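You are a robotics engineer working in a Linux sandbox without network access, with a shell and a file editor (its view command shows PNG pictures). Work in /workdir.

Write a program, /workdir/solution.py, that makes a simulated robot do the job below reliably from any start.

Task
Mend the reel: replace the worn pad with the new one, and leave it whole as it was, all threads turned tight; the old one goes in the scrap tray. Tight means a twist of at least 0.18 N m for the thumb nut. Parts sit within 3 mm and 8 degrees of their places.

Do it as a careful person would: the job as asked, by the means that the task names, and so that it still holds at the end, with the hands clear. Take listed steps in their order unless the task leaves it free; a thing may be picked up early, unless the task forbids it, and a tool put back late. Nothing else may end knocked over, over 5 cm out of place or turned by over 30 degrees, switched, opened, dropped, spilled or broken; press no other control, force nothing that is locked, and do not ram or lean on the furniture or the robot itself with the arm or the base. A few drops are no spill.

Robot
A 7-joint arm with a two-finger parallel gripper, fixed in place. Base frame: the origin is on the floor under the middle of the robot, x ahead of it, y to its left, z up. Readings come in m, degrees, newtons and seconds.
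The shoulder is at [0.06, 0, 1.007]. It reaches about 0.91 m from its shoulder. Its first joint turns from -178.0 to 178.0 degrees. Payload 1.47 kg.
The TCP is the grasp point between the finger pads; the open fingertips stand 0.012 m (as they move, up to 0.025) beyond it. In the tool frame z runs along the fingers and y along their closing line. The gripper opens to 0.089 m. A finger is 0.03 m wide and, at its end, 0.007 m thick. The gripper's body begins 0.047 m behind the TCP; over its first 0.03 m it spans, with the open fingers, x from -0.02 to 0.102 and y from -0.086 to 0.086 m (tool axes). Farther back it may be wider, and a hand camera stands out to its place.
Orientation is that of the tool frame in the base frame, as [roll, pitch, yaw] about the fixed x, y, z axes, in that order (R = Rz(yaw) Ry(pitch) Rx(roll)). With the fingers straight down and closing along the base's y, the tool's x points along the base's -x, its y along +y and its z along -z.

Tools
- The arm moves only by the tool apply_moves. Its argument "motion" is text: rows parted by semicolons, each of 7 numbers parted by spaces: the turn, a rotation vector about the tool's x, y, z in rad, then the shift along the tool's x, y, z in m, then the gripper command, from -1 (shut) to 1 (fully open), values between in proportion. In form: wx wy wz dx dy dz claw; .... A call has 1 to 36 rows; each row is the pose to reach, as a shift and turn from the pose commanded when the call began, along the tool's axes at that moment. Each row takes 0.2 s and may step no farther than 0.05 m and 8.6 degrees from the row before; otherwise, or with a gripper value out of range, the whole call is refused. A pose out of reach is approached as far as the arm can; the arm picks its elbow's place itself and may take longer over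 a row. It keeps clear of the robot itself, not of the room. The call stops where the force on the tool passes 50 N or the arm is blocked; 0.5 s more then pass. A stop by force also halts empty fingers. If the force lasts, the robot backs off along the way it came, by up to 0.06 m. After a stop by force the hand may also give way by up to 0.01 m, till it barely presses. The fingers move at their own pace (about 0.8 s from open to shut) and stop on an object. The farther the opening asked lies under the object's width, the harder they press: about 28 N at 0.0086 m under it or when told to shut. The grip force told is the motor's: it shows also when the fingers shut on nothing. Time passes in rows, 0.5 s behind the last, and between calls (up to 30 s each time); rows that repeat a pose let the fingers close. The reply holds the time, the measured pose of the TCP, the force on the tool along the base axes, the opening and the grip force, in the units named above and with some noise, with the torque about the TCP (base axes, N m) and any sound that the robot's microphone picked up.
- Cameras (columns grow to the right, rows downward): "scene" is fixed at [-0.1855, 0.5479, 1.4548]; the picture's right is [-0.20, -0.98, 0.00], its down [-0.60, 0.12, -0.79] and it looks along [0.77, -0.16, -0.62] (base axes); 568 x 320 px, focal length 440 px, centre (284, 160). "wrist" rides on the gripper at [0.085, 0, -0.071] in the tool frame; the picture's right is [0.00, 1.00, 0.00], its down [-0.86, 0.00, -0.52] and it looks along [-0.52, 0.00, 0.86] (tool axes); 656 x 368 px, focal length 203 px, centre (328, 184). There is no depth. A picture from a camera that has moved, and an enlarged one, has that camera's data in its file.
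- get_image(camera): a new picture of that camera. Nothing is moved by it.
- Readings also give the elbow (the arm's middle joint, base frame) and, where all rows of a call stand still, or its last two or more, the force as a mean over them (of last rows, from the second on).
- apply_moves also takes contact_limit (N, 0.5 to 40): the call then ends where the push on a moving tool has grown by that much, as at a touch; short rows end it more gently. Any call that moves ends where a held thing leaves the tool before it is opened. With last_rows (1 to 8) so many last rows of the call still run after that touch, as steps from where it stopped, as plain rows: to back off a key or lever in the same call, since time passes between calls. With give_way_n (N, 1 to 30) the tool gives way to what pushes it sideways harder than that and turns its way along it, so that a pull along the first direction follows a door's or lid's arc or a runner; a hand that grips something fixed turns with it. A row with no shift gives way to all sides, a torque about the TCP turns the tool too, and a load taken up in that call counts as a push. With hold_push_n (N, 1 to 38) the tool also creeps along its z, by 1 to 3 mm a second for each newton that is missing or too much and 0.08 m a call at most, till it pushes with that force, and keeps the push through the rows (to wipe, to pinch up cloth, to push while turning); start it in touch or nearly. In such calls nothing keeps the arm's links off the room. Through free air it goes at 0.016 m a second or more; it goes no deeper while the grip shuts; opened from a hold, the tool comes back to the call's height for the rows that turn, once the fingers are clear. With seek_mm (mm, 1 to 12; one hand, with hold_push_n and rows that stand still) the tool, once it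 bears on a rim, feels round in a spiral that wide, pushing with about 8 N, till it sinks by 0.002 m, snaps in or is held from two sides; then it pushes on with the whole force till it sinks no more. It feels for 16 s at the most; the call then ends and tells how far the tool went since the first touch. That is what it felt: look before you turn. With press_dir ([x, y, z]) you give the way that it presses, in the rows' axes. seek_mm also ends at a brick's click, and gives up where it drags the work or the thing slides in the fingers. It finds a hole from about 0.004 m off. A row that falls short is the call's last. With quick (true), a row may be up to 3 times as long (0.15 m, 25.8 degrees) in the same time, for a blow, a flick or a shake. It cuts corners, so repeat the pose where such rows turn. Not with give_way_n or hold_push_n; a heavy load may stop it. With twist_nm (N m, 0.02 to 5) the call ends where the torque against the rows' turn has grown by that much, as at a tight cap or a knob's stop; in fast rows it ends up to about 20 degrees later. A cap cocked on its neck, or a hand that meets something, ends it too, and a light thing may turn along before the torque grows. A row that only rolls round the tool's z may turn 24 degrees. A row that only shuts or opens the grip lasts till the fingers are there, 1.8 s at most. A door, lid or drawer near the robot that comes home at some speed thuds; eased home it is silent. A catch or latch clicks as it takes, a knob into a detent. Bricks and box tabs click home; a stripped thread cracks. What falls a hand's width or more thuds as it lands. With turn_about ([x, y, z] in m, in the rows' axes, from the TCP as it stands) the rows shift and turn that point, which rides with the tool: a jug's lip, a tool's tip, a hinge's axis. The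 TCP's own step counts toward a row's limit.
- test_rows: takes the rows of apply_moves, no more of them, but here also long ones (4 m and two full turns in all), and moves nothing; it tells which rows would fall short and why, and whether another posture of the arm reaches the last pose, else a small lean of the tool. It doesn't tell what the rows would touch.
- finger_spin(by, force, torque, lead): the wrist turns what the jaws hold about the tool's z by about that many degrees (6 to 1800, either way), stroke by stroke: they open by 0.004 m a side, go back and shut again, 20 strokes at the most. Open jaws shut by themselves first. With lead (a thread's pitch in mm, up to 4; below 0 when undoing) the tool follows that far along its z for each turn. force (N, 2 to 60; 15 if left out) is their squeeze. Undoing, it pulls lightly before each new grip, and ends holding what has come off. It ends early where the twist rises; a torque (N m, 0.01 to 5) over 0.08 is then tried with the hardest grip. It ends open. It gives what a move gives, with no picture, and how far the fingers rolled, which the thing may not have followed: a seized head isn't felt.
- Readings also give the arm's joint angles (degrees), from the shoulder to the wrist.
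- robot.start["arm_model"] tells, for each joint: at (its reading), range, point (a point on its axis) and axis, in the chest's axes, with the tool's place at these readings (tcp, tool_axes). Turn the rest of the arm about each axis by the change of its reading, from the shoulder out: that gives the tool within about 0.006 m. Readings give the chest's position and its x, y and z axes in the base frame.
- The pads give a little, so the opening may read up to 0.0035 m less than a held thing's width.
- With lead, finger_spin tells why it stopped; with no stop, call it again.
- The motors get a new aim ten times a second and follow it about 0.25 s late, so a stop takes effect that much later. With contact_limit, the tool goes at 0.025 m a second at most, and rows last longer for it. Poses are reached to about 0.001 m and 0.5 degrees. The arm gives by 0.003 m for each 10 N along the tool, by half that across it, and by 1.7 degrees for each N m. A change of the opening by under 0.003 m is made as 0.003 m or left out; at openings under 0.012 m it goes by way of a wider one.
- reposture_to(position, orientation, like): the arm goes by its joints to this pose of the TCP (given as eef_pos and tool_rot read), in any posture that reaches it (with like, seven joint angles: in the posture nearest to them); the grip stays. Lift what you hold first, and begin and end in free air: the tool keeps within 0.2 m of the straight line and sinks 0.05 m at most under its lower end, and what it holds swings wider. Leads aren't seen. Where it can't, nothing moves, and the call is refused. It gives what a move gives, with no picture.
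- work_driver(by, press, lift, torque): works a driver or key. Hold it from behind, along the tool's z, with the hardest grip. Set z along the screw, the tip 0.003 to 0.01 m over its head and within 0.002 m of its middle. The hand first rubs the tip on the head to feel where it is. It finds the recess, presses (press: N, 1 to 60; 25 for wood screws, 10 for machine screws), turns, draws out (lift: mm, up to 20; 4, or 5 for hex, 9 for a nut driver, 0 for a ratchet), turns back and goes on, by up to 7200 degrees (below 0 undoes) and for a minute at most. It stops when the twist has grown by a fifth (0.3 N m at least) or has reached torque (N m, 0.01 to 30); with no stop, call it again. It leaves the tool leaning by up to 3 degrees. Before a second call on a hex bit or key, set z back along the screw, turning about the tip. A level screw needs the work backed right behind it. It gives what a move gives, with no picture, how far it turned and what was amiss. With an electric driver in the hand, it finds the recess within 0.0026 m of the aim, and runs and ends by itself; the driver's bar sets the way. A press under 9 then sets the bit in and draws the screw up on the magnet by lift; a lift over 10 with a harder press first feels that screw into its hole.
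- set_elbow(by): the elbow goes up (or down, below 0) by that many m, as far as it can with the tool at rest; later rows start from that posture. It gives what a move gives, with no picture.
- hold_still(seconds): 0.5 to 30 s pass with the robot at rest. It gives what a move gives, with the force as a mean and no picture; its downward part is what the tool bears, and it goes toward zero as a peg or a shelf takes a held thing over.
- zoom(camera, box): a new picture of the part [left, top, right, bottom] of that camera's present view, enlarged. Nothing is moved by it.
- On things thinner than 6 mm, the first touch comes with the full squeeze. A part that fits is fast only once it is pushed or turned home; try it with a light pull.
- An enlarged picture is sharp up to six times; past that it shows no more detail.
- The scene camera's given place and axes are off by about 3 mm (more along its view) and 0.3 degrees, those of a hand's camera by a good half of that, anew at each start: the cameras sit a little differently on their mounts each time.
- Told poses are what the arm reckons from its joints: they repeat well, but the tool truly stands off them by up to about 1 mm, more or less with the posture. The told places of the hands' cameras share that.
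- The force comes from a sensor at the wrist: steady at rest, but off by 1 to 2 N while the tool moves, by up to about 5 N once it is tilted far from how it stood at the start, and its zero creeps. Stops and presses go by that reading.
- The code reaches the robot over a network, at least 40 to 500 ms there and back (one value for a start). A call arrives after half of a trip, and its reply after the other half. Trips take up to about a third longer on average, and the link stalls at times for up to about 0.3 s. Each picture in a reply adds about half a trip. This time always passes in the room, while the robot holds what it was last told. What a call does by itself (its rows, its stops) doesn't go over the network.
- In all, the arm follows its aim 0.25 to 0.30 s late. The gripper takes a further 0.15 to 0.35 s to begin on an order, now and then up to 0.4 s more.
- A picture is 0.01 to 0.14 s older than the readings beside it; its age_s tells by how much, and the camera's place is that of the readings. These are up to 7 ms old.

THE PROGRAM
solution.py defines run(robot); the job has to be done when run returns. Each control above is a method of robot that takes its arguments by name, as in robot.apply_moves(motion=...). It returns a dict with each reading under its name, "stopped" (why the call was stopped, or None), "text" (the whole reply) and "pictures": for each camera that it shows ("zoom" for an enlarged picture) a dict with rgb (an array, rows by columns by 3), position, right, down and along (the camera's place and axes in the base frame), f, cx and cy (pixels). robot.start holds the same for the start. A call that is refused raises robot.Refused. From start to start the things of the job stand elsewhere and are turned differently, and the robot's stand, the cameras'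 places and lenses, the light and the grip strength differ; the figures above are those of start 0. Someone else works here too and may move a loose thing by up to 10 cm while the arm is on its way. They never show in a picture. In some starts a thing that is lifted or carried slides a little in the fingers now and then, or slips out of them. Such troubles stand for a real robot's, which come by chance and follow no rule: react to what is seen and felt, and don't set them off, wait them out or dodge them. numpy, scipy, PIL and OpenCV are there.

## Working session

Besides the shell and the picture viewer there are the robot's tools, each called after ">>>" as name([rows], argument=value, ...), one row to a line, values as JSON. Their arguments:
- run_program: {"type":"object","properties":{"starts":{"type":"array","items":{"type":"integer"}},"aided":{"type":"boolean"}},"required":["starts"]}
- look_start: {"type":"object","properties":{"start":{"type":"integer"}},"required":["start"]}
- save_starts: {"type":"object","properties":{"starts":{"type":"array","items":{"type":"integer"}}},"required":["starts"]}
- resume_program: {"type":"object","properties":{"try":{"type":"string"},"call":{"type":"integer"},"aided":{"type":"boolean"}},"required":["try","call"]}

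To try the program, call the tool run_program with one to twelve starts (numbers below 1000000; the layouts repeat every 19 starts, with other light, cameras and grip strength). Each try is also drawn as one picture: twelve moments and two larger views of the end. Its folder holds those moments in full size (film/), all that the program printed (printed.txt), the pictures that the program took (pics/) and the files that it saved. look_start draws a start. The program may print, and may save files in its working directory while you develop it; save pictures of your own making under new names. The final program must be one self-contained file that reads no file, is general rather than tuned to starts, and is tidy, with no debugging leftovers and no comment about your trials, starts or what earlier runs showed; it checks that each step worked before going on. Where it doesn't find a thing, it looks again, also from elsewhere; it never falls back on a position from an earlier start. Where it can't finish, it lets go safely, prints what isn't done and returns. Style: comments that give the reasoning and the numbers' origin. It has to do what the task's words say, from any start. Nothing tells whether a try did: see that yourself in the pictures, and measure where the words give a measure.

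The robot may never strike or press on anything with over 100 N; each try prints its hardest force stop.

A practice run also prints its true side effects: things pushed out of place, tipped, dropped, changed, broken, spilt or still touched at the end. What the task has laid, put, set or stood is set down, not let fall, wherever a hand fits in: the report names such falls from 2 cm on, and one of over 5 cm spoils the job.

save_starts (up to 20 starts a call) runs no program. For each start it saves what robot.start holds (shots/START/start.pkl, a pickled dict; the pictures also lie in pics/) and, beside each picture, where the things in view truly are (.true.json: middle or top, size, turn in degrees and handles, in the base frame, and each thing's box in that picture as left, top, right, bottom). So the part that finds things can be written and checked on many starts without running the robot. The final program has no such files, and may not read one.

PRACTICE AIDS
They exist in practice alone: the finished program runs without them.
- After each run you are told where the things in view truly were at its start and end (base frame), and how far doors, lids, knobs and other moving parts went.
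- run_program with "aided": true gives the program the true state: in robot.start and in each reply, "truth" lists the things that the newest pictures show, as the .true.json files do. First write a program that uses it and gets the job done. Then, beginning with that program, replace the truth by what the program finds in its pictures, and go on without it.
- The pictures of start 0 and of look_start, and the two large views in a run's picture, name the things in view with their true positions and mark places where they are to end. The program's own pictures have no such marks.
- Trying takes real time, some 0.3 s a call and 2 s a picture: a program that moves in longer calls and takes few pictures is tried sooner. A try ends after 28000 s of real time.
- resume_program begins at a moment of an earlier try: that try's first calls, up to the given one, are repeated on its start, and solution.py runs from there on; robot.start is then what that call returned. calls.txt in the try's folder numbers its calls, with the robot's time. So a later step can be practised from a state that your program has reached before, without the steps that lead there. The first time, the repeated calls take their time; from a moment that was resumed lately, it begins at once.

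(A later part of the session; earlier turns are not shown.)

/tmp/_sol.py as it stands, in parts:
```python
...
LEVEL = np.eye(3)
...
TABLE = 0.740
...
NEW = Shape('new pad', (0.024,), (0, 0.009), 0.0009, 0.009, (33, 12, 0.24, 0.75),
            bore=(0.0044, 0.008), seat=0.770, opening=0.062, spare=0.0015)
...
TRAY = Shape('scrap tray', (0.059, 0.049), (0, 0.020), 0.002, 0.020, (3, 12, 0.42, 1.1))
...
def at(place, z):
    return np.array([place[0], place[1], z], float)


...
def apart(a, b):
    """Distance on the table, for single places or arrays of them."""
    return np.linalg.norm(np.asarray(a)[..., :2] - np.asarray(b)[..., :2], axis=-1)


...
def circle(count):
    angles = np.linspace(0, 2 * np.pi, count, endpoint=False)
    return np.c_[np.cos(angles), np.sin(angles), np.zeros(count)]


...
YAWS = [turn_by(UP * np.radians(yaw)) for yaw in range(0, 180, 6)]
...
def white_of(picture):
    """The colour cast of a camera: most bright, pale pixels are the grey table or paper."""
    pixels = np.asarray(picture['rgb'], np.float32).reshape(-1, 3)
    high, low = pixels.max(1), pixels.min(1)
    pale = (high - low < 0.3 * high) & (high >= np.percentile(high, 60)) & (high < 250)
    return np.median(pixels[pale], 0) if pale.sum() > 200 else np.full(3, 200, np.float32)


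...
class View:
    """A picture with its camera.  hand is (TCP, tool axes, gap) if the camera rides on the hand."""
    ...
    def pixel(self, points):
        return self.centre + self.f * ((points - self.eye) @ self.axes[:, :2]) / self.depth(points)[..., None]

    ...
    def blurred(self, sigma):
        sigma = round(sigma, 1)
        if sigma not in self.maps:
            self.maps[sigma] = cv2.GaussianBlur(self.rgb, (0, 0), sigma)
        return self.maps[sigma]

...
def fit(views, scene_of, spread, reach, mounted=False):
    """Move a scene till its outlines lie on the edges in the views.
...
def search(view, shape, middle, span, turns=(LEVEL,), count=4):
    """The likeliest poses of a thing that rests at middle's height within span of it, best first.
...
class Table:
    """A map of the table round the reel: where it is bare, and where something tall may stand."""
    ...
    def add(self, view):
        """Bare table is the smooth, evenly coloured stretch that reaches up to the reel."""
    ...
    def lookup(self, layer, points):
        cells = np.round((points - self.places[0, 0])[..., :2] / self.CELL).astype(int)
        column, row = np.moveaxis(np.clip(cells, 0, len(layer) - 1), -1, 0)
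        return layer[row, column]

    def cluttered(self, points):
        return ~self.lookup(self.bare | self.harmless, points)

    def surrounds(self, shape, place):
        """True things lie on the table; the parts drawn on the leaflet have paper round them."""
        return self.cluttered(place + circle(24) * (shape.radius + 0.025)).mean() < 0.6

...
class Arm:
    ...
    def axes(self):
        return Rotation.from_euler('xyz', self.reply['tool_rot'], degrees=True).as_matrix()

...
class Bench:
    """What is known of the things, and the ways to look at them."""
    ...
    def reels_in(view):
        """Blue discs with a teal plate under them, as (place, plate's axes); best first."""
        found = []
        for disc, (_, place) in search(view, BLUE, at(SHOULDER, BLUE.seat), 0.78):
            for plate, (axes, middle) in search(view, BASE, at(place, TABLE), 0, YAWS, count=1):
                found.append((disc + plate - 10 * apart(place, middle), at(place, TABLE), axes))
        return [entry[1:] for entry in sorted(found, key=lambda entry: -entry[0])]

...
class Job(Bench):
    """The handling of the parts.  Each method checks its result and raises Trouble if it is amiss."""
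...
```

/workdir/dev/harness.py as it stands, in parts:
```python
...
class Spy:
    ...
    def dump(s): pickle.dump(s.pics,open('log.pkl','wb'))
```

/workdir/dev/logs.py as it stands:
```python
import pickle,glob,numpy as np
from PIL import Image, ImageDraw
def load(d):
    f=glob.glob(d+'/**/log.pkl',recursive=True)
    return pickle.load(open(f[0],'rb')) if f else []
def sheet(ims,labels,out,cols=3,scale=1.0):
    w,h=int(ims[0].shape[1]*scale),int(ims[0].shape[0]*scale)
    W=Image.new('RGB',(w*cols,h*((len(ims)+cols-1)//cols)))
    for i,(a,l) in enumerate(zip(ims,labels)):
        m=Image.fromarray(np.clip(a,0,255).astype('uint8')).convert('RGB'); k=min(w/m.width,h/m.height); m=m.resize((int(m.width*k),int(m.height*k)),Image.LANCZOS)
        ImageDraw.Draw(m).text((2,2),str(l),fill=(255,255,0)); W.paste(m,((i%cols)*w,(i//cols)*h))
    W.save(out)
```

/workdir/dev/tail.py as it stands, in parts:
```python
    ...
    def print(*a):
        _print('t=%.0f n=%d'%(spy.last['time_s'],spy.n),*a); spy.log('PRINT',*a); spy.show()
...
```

```bash
cd /workdir && for f in replay harness tail lib see colour; do echo "=== $f"; cat dev/$f.py | cut -c1-200; done; ls runs/024_start94 runs/022_start94 | head -30; nproc
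```

```text
=== replay
import sys; sys.path.insert(0,'/workdir/dev')
from lib import *
import pickle,types
SH={s.name:s for s in (NUT,BLUE,ROLL,WHITE,WORN,NEW,BASE,SPINDLE,TRAY)}
def state(d,n,part):
    P=pickle.load(open('runs/'+d+'/log.pkl','rb')); j=Job.__new__(Job); j.tried=[]; j.poses={}; j.nut_level=0.824
    white=white_of([p for p in P if 'find_reel' in p['tag']][0]['pic']); j.table=None
    V=lambda p:mk(p,white,p.get('mount',np.zeros(6)))
    for p in P:
        if p['n']>=n: break
        if p.get('fits') and 'fit_reel' in p['tag']:
            f=p['fits'][-1]; j.stack=[SH[k] for k in f if SH[k] in (NUT,BLUE,ROLL,WHITE,WORN,NEW) and abs(f[k][0][1][2]-SH[k].seat)<0.009 and SH[k] is not part]
            j.poses.update({SH[k]:v[0] for k,v in f.items()})
            if j.table is None: j.table=Table(j.reel)
        elif p.get('fits') and 'confirm' in p['tag']:
            f=max(p['fits'],key=lambda f:list(f.values())[0][1]); k=list(f)[0]; j.poses[SH[k]]=f[k][0]
        elif j.table and p['cam']=='wrist' and p['p'][2]>1.05: j.table.add(V(p))
    t=P[-1]['truth']['scrap tray']; j.poses[TRAY]=(turn_by(UP*np.radians(t['yaw'])),at(t['centre'],TABLE)); j.table.note(TRAY,j.poses[TRAY])
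    j.poses.pop(part,None); p=[p for p in P if p['n']==n][0]
    j.arm=types.SimpleNamespace(part=None,look=lambda *a:V(p)); return j,V(p),p
def show(j,part,pose):
    h,l=j.attitude(part,pose); print('  ',np.round(pose[1],4),'tilt %.0f toward %.0f'%(tilt_of(pose[0]),direction(pose[0][:,2])),'-> heading %.0f side %.0f lean %.0f'%(h,h-bearing(pose[1]),l))
if __name__=='__main__':
    for d,n,part in [('018_start69',65,BLUE),('018_start69',67,BLUE),('018_start69',75,BLUE),('018_start68',81,ROLL)]:
        j,v,p=state(d,n,part); t0=time.time(); print(d,n,p['truth'][TRUE[part]]['centre'],p['truth'][TRUE[part]]['tilt'])
        for pose in itertools.islice(j.candidates(v,part,p['p'] if p['p'][2]<1 else j.reel,0.12 if p['p'][2]<1 else 0.42,0.6 if p['p'][2]<1 else 0.45),3): show(j,part,pose)
        print('  %.1f s'%(time.time()-t0))
    for d,n in [('018_start57',64),('018_start63',248)]:
        j,v,p=state(d,n,NUT); t=p['truth']['thumb nut']; t0=time.time(); pose=j.confirm(NUT,(LEVEL,at(t['centre'],TABLE))); show(j,NUT,pose); print(time.time()-t0)
=== harness
import pickle, time, traceback
import numpy as _np
class Spy:
    """wraps the robot in practice: logs calls, keeps pictures with the truth"""
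    def __init__(s,robot):
        s.r=robot; s.start=robot.start; s.Refused=robot.Refused; s.n=0; s.truth={}; s.pics=[]; s.tag=''; s.last=robot.start
        s.f=open('log.txt','w'); s.note(robot.start)
        for cam,p in robot.start.get('pictures',{}).items(): s.keep('start',cam,p)
    def log(s,*a): s.f.write(' '.join(map(str,a))+'\n'); s.f.flush()
    def note(s,r):
        for t in r.get('truth',[]) or []:
            if 'centre' in t: s.truth[t['name']]=dict(t,n=s.n)
    def keep(s,tag,cam,p):
        from scipy.spatial.transform import Rotation
        s.pics.append(dict(tag=tag,cam=cam,n=s.n,pic=p,p=_np.array(s.last['eef_pos']),R=Rotation.from_euler('xyz',s.last['tool_rot'],degrees=True).as_matrix(),gap=s.last['finger_gap'],truth=dict(s.tru
    def __getattr__(s,name):
        def call(**kw):
            t0=time.time(); r=getattr(s.r,name)(**kw); s.n+=1; s.note(r); dt=time.time()-t0
            if 'eef_pos' in r: s.last=r
            if name in('zoom','get_image'):
                for p in r['pictures'].values(): s.keep(s.tag,kw['camera'],p)
                s.log(s.n,name,s.tag)
            elif name=='test_rows': s.log(s.n,name,r['text'][:300])
            else:
                extra=[l[:110] for l in r['text'].split('\n') if not l.startswith(('time_s','eef_pos','tool_rot','contact_force','ft_torque','finger_gap','gripper_force','joint angles','elbow','chest'
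                s.log(s.n,'[%.0fs]'%dt,name if name!='apply_moves' else 'mv%d'%(kw['motion'].count(';')+1),{k:v for k,v in kw.items() if k!='motion'} or '','t',r.get('time_s'),r.get('eef_pos'),r.get('
            return r
        return call
    def T(s,name): return _np.array(s.truth[name]['centre'])
    def show(s):
        for k,t in s.truth.items():
            if any(w in k for w in('reel','pad','roll','nut','tray')): s.log('   ',k,t['centre'],t['yaw'],t['tilt'],t['foot_top_z'],t['n'])
    def dump(s): pickle.dump(s.pics,open('log.pkl','wb'))
=== tail

# ---- practice wrapper
import inspect as _inspect
_run, _fit, _print = run, fit, print
def _where():
    names=[f.function for f in _inspect.stack(0)]
    return '>'.join(n for n in names[::-1] if hasattr(Job,n) and n not in('persist','shift'))
HOOK=None
def run(robot):
    global fit, print
    t0=time.time(); spy=Spy(robot)
    def fit(views,scene_of,spread,reach,mounted=False):
        x,met=_fit(views,scene_of,spread,reach,mounted); sc=scene_of(x); s=next(iter(sc)) if BASE not in sc else [q for q in sc if q in (WORN,NEW,WHITE,ROLL,BLUE,NUT,BASE) and q in JOB[0].stack+[BASE]
        spy.log('      fit',_where(),' '.join('%s %.2f'%(k.name.split()[0],m) for k,m in met.items() if m),'|',s.name,np.round(sc[s][1],4).tolist(),'tilt %.1f'%tilt_of(sc[s][0]),
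                'reel %s yaw %.1f'%(np.round(sc[BASE][1][:2],4).tolist(),direction(sc[BASE][0][:,0])) if BASE in sc else '')
        spy.pics[-1].setdefault('fits',[]).append({k.name:(v,met[k]) for k,v in sc.items()}); spy.pics[-1]['mount']=JOB[0].arm.mount; spy.pics[-1]['tag']=_where()
        return x,met
    def print(*a):
        _print('t=%.0f n=%d'%(spy.last['time_s'],spy.n),*a); spy.log('PRINT',*a); spy.show()
    JOB=[]; init=Job.__init__
    def grab(self,r): JOB.append(self); init(self,r); HOOK and HOOK(self,spy)
    Job.__init__=grab
    try: _run(spy)
    except Exception as e: spy.log(traceback.format_exc()); _print('EXC',repr(e)[:200],[f.name+':'+str(f.lineno) for f in traceback.extract_tb(e.__traceback__)][-4:])
    spy.dump(); _print('real min',round((time.time()-t0)/60))
=== lib
import sys,glob,time,re; sys.path.insert(0,'/workdir/dev')
from logs import *
import os
_src=''.join(open(f).read() for f in sorted(glob.glob('/workdir/src/p*.py')))
open('/tmp/_sol.py','w').write(_src); sys.path.insert(0,'/tmp')
from _sol import *
TRUE={NUT:'thumb nut',BLUE:'blue reel flange',ROLL:'satin ribbon roll',WHITE:'white reel flange',NEW:'new pad',WORN:'worn pad',BASE:'reel base',TRAY:'scrap tray'}
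KEY=dict(nut=NUT,blue=BLUE,roll=ROLL,white=WHITE,new=NEW,worn=WORN)
def mk(l,white,mount=np.zeros(6)): return View(l['pic'],white,(l['p'],l['R'],l['gap']) if l['cam']=='wrist' else None,mount)
def draw(v,scene,k=1):
    im=cv2.resize(v.rgb.astype('uint8'),None,fx=k,fy=k,interpolation=cv2.INTER_CUBIC)
    for s,(R,t) in scene.items():
        P,n=outline(v,s,scene); W=P@R.T+t
        for a in v.pixel(W)[v.shows(W)]: cv2.circle(im,tuple((a*k*16-8).astype(int)),16,(0,255,0),-1,cv2.LINE_AA,4)
    return im
def reel_scene(pose,stack,x):
    axes=turn_by(UP*x[2])@pose[0]; foot=pose[1]+at(x,0)
    scene={BASE:(axes,foot),SPINDLE:(axes,foot)}
    for i,p in enumerate(stack): scene[p]=(LEVEL,at(foot[:2]+x[3+2*i:5+2*i],p.seat))
    return scene
def play(stack): return [v for p in stack for v in [0.001 if p is ROLL else 0.0001 if p is NUT else 0.0003]*2]
=== see
import numpy as np, cv2
from scipy.optimize import least_squares
from scipy.spatial.transform import Rotation
UP=np.array([0,0,1.])
def tip(gap): return 0.012-0.04204+np.sqrt(0.055**2-(gap/2-0.0089)**2)
def rot(v): return cv2.Rodrigues(np.asarray(v,float))[0]
def disc(r,z0,z1,edge,n=72):
    a=np.linspace(0,2*np.pi,n,endpoint=False); N=np.c_[np.cos(a),np.sin(a)]
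    return dict(xy=r*N,n=N,z0=z0,z1=z1,edge=edge,r=r)
def slab(a,b,z0,z1,edge,corner=0.012,n=20):
    t=np.linspace(-1,1,n); one=np.ones(n); a,b=a/2,b/2
    xy=np.r_[np.c_[a*one,(b-corner)*t],np.c_[-a*one,(b-corner)*t],np.c_[(a-corner)*t,b*one],np.c_[(a-corner)*t,-b*one]]
    return dict(xy=xy,n=np.repeat([[1.,0],[-1,0],[0,1],[0,-1]],n,0),z0=z0,z1=z1,edge=edge,r=None)
def silhouette(s,eye):
    xy,n,e=s['xy'],s['n'],s['edge']
    v=eye-np.c_[xy,np.full(len(xy),(s['z0']+s['z1'])/2)]
    N=np.c_[abs(v[:,2:])*n,-np.sign(v[:,2])*(v[:,:2]*n).sum(1)]; N/=np.linalg.norm(N,axis=1,keepdims=True)+1e-12
    P=np.c_[xy-e*n,np.where(N[:,2]>0,s['z1']-e,s['z0']+e)]+e*N
    d=np.hypot(*eye[:2])
    if s['r'] and d>1.2*s['r'] and s['z1']-s['z0']>0.006:
        z=np.arange(s['z0']+0.002,s['z1']-0.001,0.002)
        for sign in(1,-1):
            a=np.arctan2(eye[1],eye[0])+sign*np.arccos(s['r']/d); m=np.tile([np.cos(a),np.sin(a),0],(len(z),1))
            P=np.r_[P,s['r']*m+z[:,None]*UP]; N=np.r_[N,m]
    return P,N
def ring(r,z,eye,n=28):
    a=np.linspace(0,2*np.pi,n,endpoint=False); P=np.c_[r*np.cos(a),r*np.sin(a),np.full(n,z)]
    N=np.cross(np.c_[-np.sin(a),np.cos(a),0*a],eye-P); return P,N/np.linalg.norm(N,axis=1,keepdims=True)
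def behind_cylinder(P,eye,r,z0,z1):
    d=eye-P; dz=np.where(abs(d[:,2])<1e-9,1e-9,d[:,2])
    t=np.sort(np.c_[(z0-P[:,2])/dz,(z1-P[:,2])/dz],1); lo,hi=np.maximum(t[:,0],0),np.minimum(t[:,1],1)
    m=np.clip(-(P[:,:2]*d[:,:2]).sum(1)/((d[:,:2]**2).sum(1)+1e-12),lo,np.maximum(lo,hi))
    return (hi>lo)&(np.linalg.norm(P[:,:2]+m[:,None]*d[:,:2],axis=1)<r)
class View:
    def __init__(s,pic,p=None,R=None,gap=None):
        s.rgb=np.asarray(pic['rgb'],np.float32); s.f,s.c=pic['f'],np.array([pic['cx'],pic['cy']])
        s.told=np.array(pic['position'],float),np.array([pic['right'],pic['down'],pic['along']],float).T
        s.p,s.R,s.gap=p,R,gap; s.mount(np.zeros(6)); s.blurred={}
    def mount(s,m):
        s.eye,s.axes=s.told
        if s.R is not None: s.eye,s.axes=s.eye+s.R@m[:3],rot(s.R@m[3:6])@s.axes
        return s
    def depth(s,P): return np.maximum((P-s.eye)@s.axes[:,2],1e-3)
    def pixel(s,P): return s.c+s.f*((P-s.eye)@s.axes[:,:2])/s.depth(P)[...,None]
    def smooth(s,sigma):
        sigma=round(max(sigma,0.7),1)
        if sigma not in s.blurred: s.blurred[sigma]=cv2.GaussianBlur(s.rgb,(0,0),sigma)
        return s.blurred[sigma]
    def shows(s,P):
        uv=s.pixel(P); ok=((uv>4)&(uv<2*s.c-4)).all(-1)
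        if s.R is not None:
            q,e=(P-s.p)@s.R,(s.eye-s.p)@s.R
            for x in(-0.012,0,0.012):
                t=np.clip((x-q[...,0])/(e[0]-q[...,0]+1e-9),0,1)[...,None]; h=q+t*(e-q)
                back=tip(s.gap)+0.0015-h[...,2]; out=abs(h[...,1])-s.gap/2+0.0012
                ok&=~((abs(h[...,0])<0.0135)&(back>0)&(out>0)&(out<0.011+np.maximum(0,back-0.012)))
        return ok
def sample(im,uv,border=None):
    uv=(uv-0.5).astype(np.float32)
    if border is None: return cv2.remap(im,uv[...,0],uv[...,1],cv2.INTER_LINEAR,borderMode=cv2.BORDER_REPLICATE)
    return cv2.remap(im,uv[...,0],uv[...,1],cv2.INTER_LINEAR,borderMode=cv2.BORDER_CONSTANT,borderValue=(border,)*3)
def contrast(a,b):
    mean=(a+b)/2+6; size=np.linalg.norm(mean,axis=-1,keepdims=True); u=mean/size; d=(a-b)/size
    shade=(d*u).sum(-1); return np.sqrt(shade**2+9*np.maximum((d*d).sum(-1)-shade**2,0))
def outline(view,body,pose,others=()):
    R,t=pose; eye=(view.eye-t)@R; rings=[silhouette(body['rim'],eye)]
    if body.get('hole'):
        z=body['h'] if eye[2]>body['h']+0.02 else 0 if eye[2]<-0.02 else None
        if z is not None: rings.append(ring(body['hole'],z,eye))
    P,N=map(np.concatenate,zip(*rings)); W=P@R.T+t; ok=view.shows(W)
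    if body.get('hub'): ok[:len(rings[0][0])]&=~behind_cylinder(rings[0][0],eye,*body['hub'])
    for other,(Ro,to) in others:
        for c in other['solids']: ok&=~behind_cylinder((W-to)@Ro,(view.eye-to)@Ro,c[0]+0.0008,c[1],c[2]+0.0005)
    n=(N@R.T)@view.axes[:,:2]
    return P[ok],(n/(np.linalg.norm(n,axis=1,keepdims=True)+1e-12))[ok]
def find_edges(view,W,n,reach):
    px=view.f/np.median(view.depth(W)); uv=view.pixel(W)
    sigma=max(0.8,0.00022*px); w=max(reach*px,1.5); s=np.linspace(-w,w,2*int(np.ceil(w/(0.5*sigma)))+3)
    im=view.smooth(sigma); line=uv[:,None]+s[None,:,None]*n[:,None]
    c=contrast(sample(im,line+sigma*n[:,None]),sample(im,line-sigma*n[:,None]))
    peak=(c[:,1:-1]>=c[:,:-2])&(c[:,1:-1]>=c[:,2:])
    i=(np.sqrt(c[:,1:-1])*peak*(1-0.5*(s[1:-1]/w)**2)).argmax(1)+1; k=np.arange(len(uv))
    l,m,r=c[k,i-1],c[k,i],c[k,i+1]; at=s[i]+np.clip(0.5*(r-l)/(2*m-l-r+1e-9),-1,1)*(s[1]-s[0])
    return uv+at[:,None]*n,np.clip(m/0.12,0,1)*peak[k,i-1]*(m>0.02),max(0.00018,0.3/px)
def fit(views,scene,x,prior,spread,reaches=(0.002,0.001,0.0007),mount=None):
    """scene(x, view) -> list of (body, pose)"""
    x=np.array(x,float); spread=np.array(spread,float); prior=np.array(prior,float)
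    for reach in reaches:
        seen=[]
        for v in views:
            if mount: v.mount(mount(x))
            things=scene(x,v); found=[]
            for j,(body,pose) in enumerate(things):
                P,n=outline(v,body,pose,things[:j]+things[j+1:]) if body.get('rim') else ([],0)
                if len(P)>3: found.append((j,P,n,*find_edges(v,P@pose[0].T+pose[1],n,reach)))
            seen.append((v,found))
        def misses(x):
            out=[]
            for v,found in seen:
                if mount: v.mount(mount(x))
                things=scene(x,v)
                for j,P,n,q,w,noise in found:
                    W=P@things[j][1][0].T+things[j][1][1]
                    out.append(((v.pixel(W)-q)*n).sum(1)*v.depth(W)/v.f/max(noise,reach/4))
            return np.concatenate(out) if out else np.zeros(0)
        weight=np.concatenate([f[4] for _,found in seen for f in found]+[[]])
        if len(weight)<12: return x,0.,None
        for _ in range(4):
            r=misses(x); J=np.stack([(misses(x+1e-3*d)-r)/1e-3 for d in np.diag(spread)],1)
            w=0.1*weight/(1+r*r)
            H=J.T@(w[:,None]*J)+np.eye(len(x))
            x=x-spread*np.linalg.solve(H,J.T@(w*r)+(x-prior)/spread)
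    r=misses(x)
    return x,float(np.mean((abs(r)<2)&(weight>0.2))),dict(seen=seen,sd=spread*np.sqrt(np.diag(np.linalg.inv(H))),r=r,w=weight)
def part(r,thick,h,edge,hole,hub=None):
    return dict(rim=disc(r,0,thick,edge),h=h,hole=hole,hub=hub and (hub+0.001,thick,h+0.001),solids=[(r,0,thick)]+([(hub,thick,h)] if hub else []))
BODY=dict(nut=part(0.0150,0.015,0.015,0.0012,0.0047),blue=part(0.042,0.004,0.016,0.0007,0.0047,0.015),roll=part(0.028,0.025,0.025,0.0007,0.0148),
 white=part(0.042,0.004,0.022,0.0007,0.0047,0.012),new=part(0.024,0.009,0.009,0.0007,0.0047),worn=part(0.024,0.009,0.009,0.0007,0.0047),
 base=dict(rim=slab(0.15,0.12,0,0.012,0.0015),solids=[(0.018,0,0.03)]),spindle=dict(rim=disc(0.004,0.03,0.098,0.0012,24),solids=[(0.004,0.03,0.098)]))
SEAT=dict(new=0.770,worn=0.770,white=0.779,roll=0.783,blue=0.808,nut=0.824)
=== colour
import sys; sys.path.insert(0,'/workdir/dev')
from lib import *
import collections
TN={'thumb nut':'thumb nut','blue flange':'blue reel flange','ribbon roll':'satin ribbon roll','white flange':'white reel flange','worn pad':'worn pad','new pad':'new pad'}
SH={s.name:s for s in (NUT,BLUE,ROLL,WHITE,WORN,NEW)}
def share(view,shape,pose):
    points=pose[1]+UP*shape.band[1]+circle(36)*(shape.radius-0.004)
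    return float((sample(view.likeness(shape),view.pixel(points)[None])[0]*view.shows(points)).sum()/max(view.shows(points).sum(),1))
R=collections.defaultdict(list)
for d in sorted(glob.glob('runs/01[678]_*')+glob.glob('runs/02[23]_*')):
    try: L=load(d)
    except Exception: continue
    white=white_of([l for l in L if l['cam']=='wrist'][1]['pic'])
    for l in L:
        if l['cam']=='wrist' and l.get('fits') and ('check_top' in l['tag'] or 'on_spindle' in l['tag']):
            f=l['fits'][-1]; names=[k for k in f if k in SH]
            if not names: continue
            s=SH[names[-1]]; pose,m=f[s.name]
            t=l['truth'].get(TN[s.name])
            there=t is not None and apart(t['centre'],pose[1])<0.004 and abs(t['foot_top_z'][0]-pose[1][2])<0.005
            v=mk(l,white,l['mount'])
            R[s.name,bool(there)].append((round(share(v,s,pose),2),round(m,2),d[5:],l['n']))
for k in sorted(R):
    r=sorted(R[k]); print(k,len(r),r[:3] if k[1] else r[::-1][:4])
runs/022_start94:
calls.txt
film
film.png
log.pkl
log.txt
pics
printed.txt
solution.py

runs/024_start94:
calls.txt
film
film.png
log.pkl
log.txt
pics
printed.txt
solution.py
2
```

```bash
cd /workdir && cat > dev/folder.py <<'E'
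"""views out of a run's pics/ folder (for runs of the final build, which keeps no log)"""
import sys; sys.path.insert(0,'/workdir/dev')
from lib import *
import json,types
def pic(d,n):
    f=glob.glob('/workdir/runs/%s/pics/%03d_[wz]*.png'%(d,n))[0]; j=json.load(open(f[:-4]+'.json')); j['rgb']=cv2.imread(f)[...,::-1].copy(); return j
def numbers(d,kind='[wz]'): return sorted(int(os.path.basename(f)[:3]) for f in glob.glob('/workdir/runs/%s/pics/*_%s*.png'%(d,kind)))
CAM=np.array([[0,1,0],[-0.8556,0,-0.5177],[-0.5177,0,0.8556]]).T
def view(d,n,white,gap=0.0887):
    p=pic(d,n); A=np.array([p['right'],p['down'],p['along']]).T; R=A@CAM.T
    return View(p,white,(np.array(p['position'])-R@[0.085,0,-0.071],R,gap))
E
python - <<'E'
import sys; sys.path.insert(0,'/workdir/dev')
from folder import *
d='026_start213'; white=white_of(pic(d,4)); print(white)
reel=np.array([0.298,0.462,TABLE]); T=Table(reel)
V=[view(d,n,white) for n in (7,9)]
for v in V: T.add(v)
for v in V:
    for sc,pose in search(v,NEW,reel,0.48): print(round(sc,2),pose[1].round(3),T.surrounds(NEW,pose[1]),'bare',T.lookup(T.bare,pose[1]+circle(24)*0.049).mean().round(2),'harmless',T.lookup(T.harmless,pose[1]+circle(24)*0.049).mean().round(2))
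    print()
for n in (145,148,163,167,182,185,200,203,216,223,228,232):
    print(n, json.load(open(glob.glob('runs/%s/pics/%03d_*.json'%(d,n))[0])).keys() if n==145 else '')
    v=view(d,n,white,0.062); tcp=v.hand[0]
    j=Job.__new__(Job); j.poses={}; j.arm=types.SimpleNamespace(part=None)
    c=v.eye+ (v.axes@np.r_[(np.array([328,184])-v.centre)/v.f,1]); c=v.eye+(c-v.eye)*(TABLE+0.005-v.eye[2])/(c[2]-v.eye[2])
    g=search(v,NEW,at(c,TABLE),0,[LEVEL],count=1)
    for sc,pose in g:
        x,met=fit([v],lambda x:{NEW:(LEVEL,pose[1]+at(x,0))},[0.004,0.004],0.003)
        px=v.pixel(pose[1]).astype(int)
        print('   score',round(sc,2),pose[1].round(3),'met',round(met[NEW],2),'rgb',v.blurred(3)[min(px[1],367),min(px[0],655)].round())
im=np.dstack([T.bare*255,T.harmless*120,T.bare*0]).astype('uint8')[::-1]; cv2.imwrite('m2.png',cv2.resize(im,None,fx=2,fy=2))
E
```

```text
[128. 125. 128.]
0.87 [0.498 0.432 0.74 ] False bare 0.38 harmless 0.0
0.43 [0.01  0.516 0.74 ] True bare 0.29 harmless 0.38
0.42 [-0.024  0.551  0.74 ] True bare 0.29 harmless 0.17
0.33 [0.029 0.496 0.74 ] True bare 0.29 harmless 0.46

0.89 [0.498 0.432 0.74 ] False bare 0.33 harmless 0.0
0.4 [-0.205  0.735  0.74 ] False bare 0.0 harmless 0.0
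0.39 [0.348 0.502 0.74 ] True bare 0.08 harmless 1.0
0.39 [-0.089  0.619  0.74 ] False bare 0.29 harmless 0.0

145 dict_keys(['position', 'right', 'down', 'along', 'f', 'cx', 'cy', 'age_s'])
148 
   score 0.35 [0.452 0.079 0.74 ] met 0.78 rgb [40. 34. 28.]
163 
   score 0.34 [0.467 0.064 0.74 ] met 0.59 rgb [42. 33. 25.]
167 
   score 0.32 [0.428 0.102 0.74 ] met 0.64 rgb [43. 38. 31.]
182 
   score 0.32 [0.412 0.12  0.74 ] met 0.51 rgb [39. 34. 28.]
185 
200 
   score 0.37 [0.425 0.104 0.74 ] met 0.58 rgb [43. 37. 32.]
203 
   score 0.32 [0.406 0.121 0.74 ] met 0.75 rgb [39. 34. 28.]
216 
   score 0.32 [0.401 0.134 0.74 ] met 0.83 rgb [16. 12. 10.]
223 
   score 0.36 [0.396 0.138 0.74 ] met 0.51 rgb [43. 36. 30.]
228 
   score 1.0 [0.499 0.436 0.74 ] met 0.99 rgb [52. 37. 23.]
232 
   score 1.0 [0.5   0.436 0.74 ] met 1.0 rgb [139. 107.  76.]
```

```bash
cd /workdir && cat dev/logs.py; cat > dev/surv.py <<'E'
"""survey guesses for the pad and the tray in every stored run, against the truth"""
import sys; sys.path.insert(0,'/workdir/dev')
from folder import *
import pickle
out=[]
for d in sorted(os.listdir('runs')):
    if int(d[:3])<13: continue
    W=numbers(d,'w')
    if len(W)<4: continue
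    try: L=load('runs/'+d)
    except Exception: L=None
    if L:
        S=[l for l in L if l['cam']=='wrist' and l['p'][2]>1.05 and l['n']>0]
        first=[l for l in L if l.get('fits') and 'find_reel' in l['tag']]
        if not first: continue
        reel=first[-1]['fits'][-1]['reel'][0][1]; white=white_of(first[-1]['pic'])
        V=[mk(l,white) for l in S if l['n']>first[-1]['n']][:2]
    else:
        white=white_of(pic(d,W[1])); v=view(d,W[1],white); r=Bench.reels_in(v)
        if not r: print(d,'no reel in first'); continue
        reel=r[0][0]; V=[view(d,n,white) for n in W[2:4]]
    if len(V)<2: continue
    T=Table(reel)
    for v in V: T.add(v)
    for shape in (NEW,TRAY):
        G=[(sc,pose,i) for i,v in enumerate(V) for sc,pose in search(v,shape,reel,0.48,YAWS if shape is TRAY else [LEVEL]) if sc>0.5]
        for sc,pose,i in G:
            ring=pose[1]+circle(24)*(shape.radius+0.025)
            twin=min([apart(pose[1],p[1]) for _,p,k in G if k!=i]+[9])
            out.append((d,shape.name,round(float(sc),2),pose[1][:2].round(3).tolist(),round(float(T.cluttered(ring).mean()),2),round(float(T.lookup(T.bare,ring).mean()),2),round(float(twin),3),round(float(apart(pose[1],reel)),2)))
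pickle.dump(out,open('/tmp/surv.pkl','wb'))
for o in out:
    if o[4]>0.3 or o[2]<0.8: print(o)
print(len(out))
E
time python dev/surv.py 2>&1 | tail -120
```

```text
import pickle,glob,numpy as np
from PIL import Image, ImageDraw
def load(d):
    f=glob.glob(d+'/**/log.pkl',recursive=True)
    return pickle.load(open(f[0],'rb')) if f else []
def sheet(ims,labels,out,cols=3,scale=1.0):
    w,h=int(ims[0].shape[1]*scale),int(ims[0].shape[0]*scale)
    W=Image.new('RGB',(w*cols,h*((len(ims)+cols-1)//cols)))
    for i,(a,l) in enumerate(zip(ims,labels)):
        m=Image.fromarray(np.clip(a,0,255).astype('uint8')).convert('RGB'); k=min(w/m.width,h/m.height); m=m.resize((int(m.width*k),int(m.height*k)),Image.LANCZOS)
        ImageDraw.Draw(m).text((2,2),str(l),fill=(255,255,0)); W.paste(m,((i%cols)*w,(i//cols)*h))
    W.save(out)
('017_start85', 'scrap tray', 0.84, [0.479, 0.292], 0.38, 0.62, 0.0, 0.27)
('017_start89', 'scrap tray', 0.95, [0.667, 0.392], 0.38, 0.5, 0.001, 0.19)
('017_start89', 'scrap tray', 0.87, [0.666, 0.392], 0.38, 0.5, 0.001, 0.19)
('018_start108', 'scrap tray', 0.98, [0.669, 0.391], 0.38, 0.5, 0.001, 0.19)
('018_start108', 'scrap tray', 0.9, [0.669, 0.392], 0.38, 0.5, 0.001, 0.19)
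('018_start108', 'scrap tray', 0.52, [0.652, 0.41], 0.46, 0.33, 0.025, 0.17)
('018_start57', 'scrap tray', 0.51, [0.583, 0.315], 0.33, 0.67, 0.025, 0.28)
('018_start58', 'scrap tray', 0.92, [0.556, 0.362], 0.38, 0.58, 0.003, 0.22)
('018_start58', 'scrap tray', 0.95, [0.553, 0.364], 0.38, 0.54, 0.003, 0.21)
('018_start60', 'scrap tray', 0.92, [0.485, 0.226], 0.33, 0.67, 0.006, 0.27)
('018_start60', 'scrap tray', 0.92, [0.49, 0.222], 0.33, 0.67, 0.006, 0.27)
('018_start63', 'new pad', 0.54, [0.189, 0.769], 0.54, 0.46, 0.698, 0.42)
('018_start63', 'new pad', 0.74, [0.552, 0.172], 0.08, 0.92, 0.0, 0.27)
('018_start66', 'new pad', 0.5, [0.086, 0.735], 0.5, 0.5, 0.026, 0.35)
('018_start66', 'new pad', 0.56, [0.062, 0.793], 0.88, 0.12, 0.063, 0.41)
('018_start66', 'new pad', 0.54, [0.066, 0.753], 0.62, 0.38, 0.026, 0.37)
('018_start66', 'scrap tray', 0.99, [0.476, 0.293], 0.33, 0.67, 0.0, 0.27)
('018_start66', 'scrap tray', 0.96, [0.476, 0.293], 0.33, 0.67, 0.0, 0.27)
('018_start68', 'scrap tray', 0.53, [0.613, 0.336], 0.25, 0.58, 0.022, 0.18)
('018_start69', 'new pad', 0.51, [0.121, 0.699], 0.5, 0.5, 0.624, 0.46)
('018_start69', 'scrap tray', 0.94, [0.588, 0.233], 0.42, 0.58, 0.0, 0.25)
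('018_start69', 'scrap tray', 0.71, [0.588, 0.233], 0.42, 0.58, 0.0, 0.25)
('018_start85', 'new pad', 0.62, [0.475, 0.105], 0.17, 0.83, 0.001, 0.39)
('018_start85', 'new pad', 0.59, [0.064, 0.786], 0.83, 0.17, 0.797, 0.4)
('018_start85', 'new pad', 0.55, [0.069, 0.752], 0.62, 0.38, 0.764, 0.37)
('018_start85', 'scrap tray', 0.91, [0.479, 0.291], 0.38, 0.62, 0.0, 0.27)
('018_start85', 'scrap tray', 0.84, [0.479, 0.292], 0.38, 0.62, 0.0, 0.27)
('018_start89', 'scrap tray', 0.96, [0.667, 0.392], 0.38, 0.5, 0.001, 0.19)
('018_start89', 'scrap tray', 0.85, [0.666, 0.392], 0.38, 0.5, 0.001, 0.19)
('019_start80', 'new pad', 1.0, [0.505, 0.439], 0.58, 0.42, 0.001, 0.21)
('019_start80', 'new pad', 0.99, [0.505, 0.438], 0.5, 0.5, 0.001, 0.21)
('019_start80', 'scrap tray', 0.58, [0.59, 0.253], 0.25, 0.75, 0.033, 0.36)
('019_start81', 'scrap tray', 0.52, [0.48, 0.283], 0.25, 0.54, 0.0, 0.34)
('019_start81', 'scrap tray', 0.53, [0.48, 0.283], 0.25, 0.54, 0.0, 0.34)
('019_start86', 'scrap tray', 0.97, [0.52, 0.439], 0.42, 0.58, 0.005, 0.24)
('019_start86', 'scrap tray', 0.99, [0.52, 0.444], 0.38, 0.62, 0.005, 0.24)
('019_start86', 'scrap tray', 0.54, [0.503, 0.427], 0.5, 0.5, 0.021, 0.23)
('021_start80', 'new pad', 1.0, [0.505, 0.439], 0.58, 0.42, 0.001, 0.21)
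('021_start80', 'new pad', 1.0, [0.505, 0.438], 0.5, 0.5, 0.001, 0.21)
('021_start80', 'scrap tray', 0.58, [0.59, 0.253], 0.25, 0.75, 0.033, 0.36)
('021_start81', 'scrap tray', 0.5, [0.48, 0.283], 0.25, 0.54, 0.0, 0.34)
('021_start81', 'scrap tray', 0.52, [0.48, 0.283], 0.25, 0.54, 0.0, 0.34)
('021_start86', 'scrap tray', 0.96, [0.519, 0.439], 0.42, 0.58, 0.005, 0.24)
('021_start86', 'scrap tray', 0.98, [0.519, 0.444], 0.38, 0.62, 0.005, 0.24)
('021_start86', 'scrap tray', 0.55, [0.502, 0.427], 0.5, 0.5, 0.021, 0.23)
('022_start101', 'new pad', 0.51, [0.191, 0.767], 0.54, 0.46, 0.69, 0.42)
('022_start101', 'scrap tray', 0.87, [0.608, 0.302], 0.42, 0.54, 0.005, 0.22)
('022_start101', 'scrap tray', 0.85, [0.608, 0.307], 0.42, 0.5, 0.005, 0.22)
('022_start63', 'new pad', 0.74, [0.547, 0.177], 0.17, 0.83, 0.006, 0.27)
('022_start63', 'scrap tray', 0.93, [0.609, 0.307], 0.33, 0.62, 0.005, 0.22)
('022_start66', 'new pad', 0.58, [0.061, 0.793], 0.88, 0.12, 0.801, 0.41)
('022_start66', 'new pad', 0.54, [0.066, 0.753], 0.67, 0.33, 0.764, 0.37)
('022_start66', 'scrap tray', 0.98, [0.476, 0.292], 0.33, 0.67, 0.0, 0.27)
('022_start66', 'scrap tray', 0.93, [0.476, 0.292], 0.33, 0.67, 0.0, 0.27)
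('022_start68', 'scrap tray', 0.53, [0.613, 0.335], 0.21, 0.62, 0.022, 0.18)
('022_start69', 'new pad', 0.5, [0.121, 0.699], 0.5, 0.5, 0.624, 0.46)
('022_start69', 'scrap tray', 0.94, [0.588, 0.233], 0.42, 0.58, 0.0, 0.25)
('022_start69', 'scrap tray', 0.69, [0.588, 0.233], 0.42, 0.58, 0.0, 0.25)
('022_start85', 'new pad', 0.63, [0.479, 0.101], 0.12, 0.88, 0.005, 0.4)
('022_start85', 'new pad', 0.57, [0.064, 0.792], 0.88, 0.12, 0.801, 0.41)
('022_start85', 'new pad', 0.52, [0.069, 0.751], 0.62, 0.38, 0.764, 0.37)
('022_start85', 'scrap tray', 0.91, [0.479, 0.291], 0.38, 0.62, 0.0, 0.27)
('022_start85', 'scrap tray', 0.84, [0.479, 0.291], 0.38, 0.62, 0.0, 0.27)
('022_start94', 'new pad', 0.52, [0.188, 0.769], 0.71, 0.29, 0.61, 0.42)
('022_start94', 'scrap tray', 0.98, [0.606, 0.336], 0.42, 0.46, 0.001, 0.2)
('022_start94', 'scrap tray', 0.93, [0.606, 0.335], 0.42, 0.46, 0.001, 0.2)
('022_start94', 'scrap tray', 0.52, [0.63, 0.311], 0.38, 0.62, 0.034, 0.23)
('022_start98', 'scrap tray', 0.88, [0.491, 0.228], 0.33, 0.67, 0.005, 0.27)
('022_start98', 'scrap tray', 0.95, [0.487, 0.231], 0.33, 0.67, 0.005, 0.27)
('022_start99', 'new pad', 1.0, [0.501, 0.44], 0.62, 0.38, 0.001, 0.21)
('022_start99', 'new pad', 0.99, [0.502, 0.439], 0.58, 0.42, 0.001, 0.21)
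('022_start99', 'scrap tray', 0.56, [0.577, 0.254], 0.29, 0.71, 0.024, 0.35)
('023_start63', 'new pad', 0.57, [0.189, 0.769], 0.5, 0.5, 0.698, 0.42)
('023_start63', 'new pad', 0.77, [0.552, 0.172], 0.08, 0.92, 0.0, 0.27)
('023_start63', 'scrap tray', 0.88, [0.609, 0.307], 0.33, 0.62, 0.005, 0.22)
('023_start94', 'new pad', 0.51, [0.188, 0.769], 0.67, 0.33, 0.61, 0.42)
('023_start94', 'scrap tray', 0.98, [0.606, 0.336], 0.42, 0.46, 0.001, 0.2)
('023_start94', 'scrap tray', 0.9, [0.606, 0.335], 0.42, 0.46, 0.001, 0.2)
('023_start94', 'scrap tray', 0.5, [0.629, 0.311], 0.42, 0.58, 0.034, 0.23)
('024_start94', 'new pad', 0.53, [0.188, 0.769], 0.67, 0.33, 0.003, 0.42)
('024_start94', 'new pad', 0.51, [0.19, 0.767], 0.67, 0.33, 0.003, 0.42)
('024_start94', 'scrap tray', 0.94, [0.606, 0.337], 0.54, 0.33, 0.001, 0.2)
('024_start94', 'scrap tray', 0.56, [0.625, 0.311], 0.5, 0.5, 0.032, 0.23)
('024_start94', 'scrap tray', 0.74, [0.606, 0.336], 0.54, 0.33, 0.001, 0.2)
('025_start200', 'scrap tray', 0.99, [0.525, 0.44], 0.38, 0.62, 0.005, 0.24)
('025_start200', 'scrap tray', 0.96, [0.525, 0.445], 0.38, 0.62, 0.005, 0.24)
('025_start200', 'scrap tray', 0.58, [0.511, 0.43], 0.5, 0.5, 0.018, 0.23)
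('025_start202', 'new pad', 0.5, [0.119, 0.702], 0.62, 0.38, 0.624, 0.46)
('025_start202', 'scrap tray', 0.99, [0.591, 0.236], 0.33, 0.67, 0.0, 0.26)
('025_start202', 'scrap tray', 0.61, [0.591, 0.236], 0.33, 0.67, 0.0, 0.26)
('025_start204', 'new pad', 0.51, [0.086, 0.804], 0.5, 0.5, 0.497, 0.36)
('025_start204', 'scrap tray', 0.78, [0.482, 0.306], 0.21, 0.79, 0.001, 0.3)
('025_start205', 'new pad', 0.5, [0.052, 0.784], 0.83, 0.17, 0.057, 0.38)
('025_start205', 'new pad', 0.5, [0.084, 0.736], 0.62, 0.38, 0.057, 0.32)
('025_start205', 'scrap tray', 0.91, [0.486, 0.394], 0.46, 0.46, 0.005, 0.22)
('025_start205', 'scrap tray', 0.79, [0.486, 0.399], 0.42, 0.46, 0.005, 0.21)
('025_start206', 'new pad', 0.53, [-0.159, 0.618], 0.71, 0.29, 0.535, 0.37)
('025_start206', 'scrap tray', 0.51, [0.562, 0.306], 0.42, 0.58, 0.059, 0.42)
('025_start207', 'scrap tray', 0.86, [0.587, 0.471], 0.38, 0.62, 0.005, 0.21)
('025_start207', 'scrap tray', 0.93, [0.587, 0.475], 0.42, 0.54, 0.005, 0.21)
('025_start208', 'new pad', 0.51, [0.193, 0.767], 0.5, 0.5, 0.608, 0.42)
('025_start208', 'scrap tray', 0.93, [0.609, 0.336], 0.42, 0.46, 0.001, 0.2)
('025_start208', 'scrap tray', 0.88, [0.609, 0.336], 0.42, 0.46, 0.001, 0.2)
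('025_start210', 'new pad', 0.53, [0.194, 0.769], 0.5, 0.5, 0.566, 0.33)
('025_start210', 'scrap tray', 0.91, [0.555, 0.367], 0.38, 0.58, 0.001, 0.21)
('025_start210', 'scrap tray', 0.91, [0.555, 0.367], 0.38, 0.54, 0.001, 0.21)
('026_start212', 'scrap tray', 0.94, [0.486, 0.227], 0.33, 0.67, 0.0, 0.27)
('026_start212', 'scrap tray', 0.96, [0.486, 0.227], 0.33, 0.67, 0.0, 0.27)
('026_start213', 'new pad', 0.89, [0.496, 0.436], 0.67, 0.33, 0.001, 0.2)
('026_start213', 'new pad', 0.9, [0.497, 0.435], 0.62, 0.38, 0.001, 0.2)
('026_start213', 'scrap tray', 0.57, [0.586, 0.25], 0.25, 0.75, 0.033, 0.36)
('026_start214', 'scrap tray', 0.73, [0.5, 0.28], 0.25, 0.62, 0.0, 0.35)
('026_start215', 'new pad', 0.56, [0.191, 0.776], 0.54, 0.46, 0.703, 0.43)
('026_start218', 'new pad', 0.75, [0.472, 0.106], 0.08, 0.92, 0.004, 0.4)
('026_start218', 'new pad', 0.79, [0.468, 0.108], 0.12, 0.88, 0.004, 0.39)
('026_start218', 'new pad', 0.57, [0.062, 0.757], 0.79, 0.21, 0.769, 0.38)
('026_start218', 'scrap tray', 0.86, [0.476, 0.294], 0.38, 0.62, 0.005, 0.27)
('026_start218', 'scrap tray', 0.88, [0.471, 0.294], 0.38, 0.62, 0.005, 0.27)
('026_start218', 'scrap tray', 0.57, [0.448, 0.295], 0.33, 0.67, 0.028, 0.25)
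428
real	4m21.874s
user	4m2.162s
sys	0m3.508s
```

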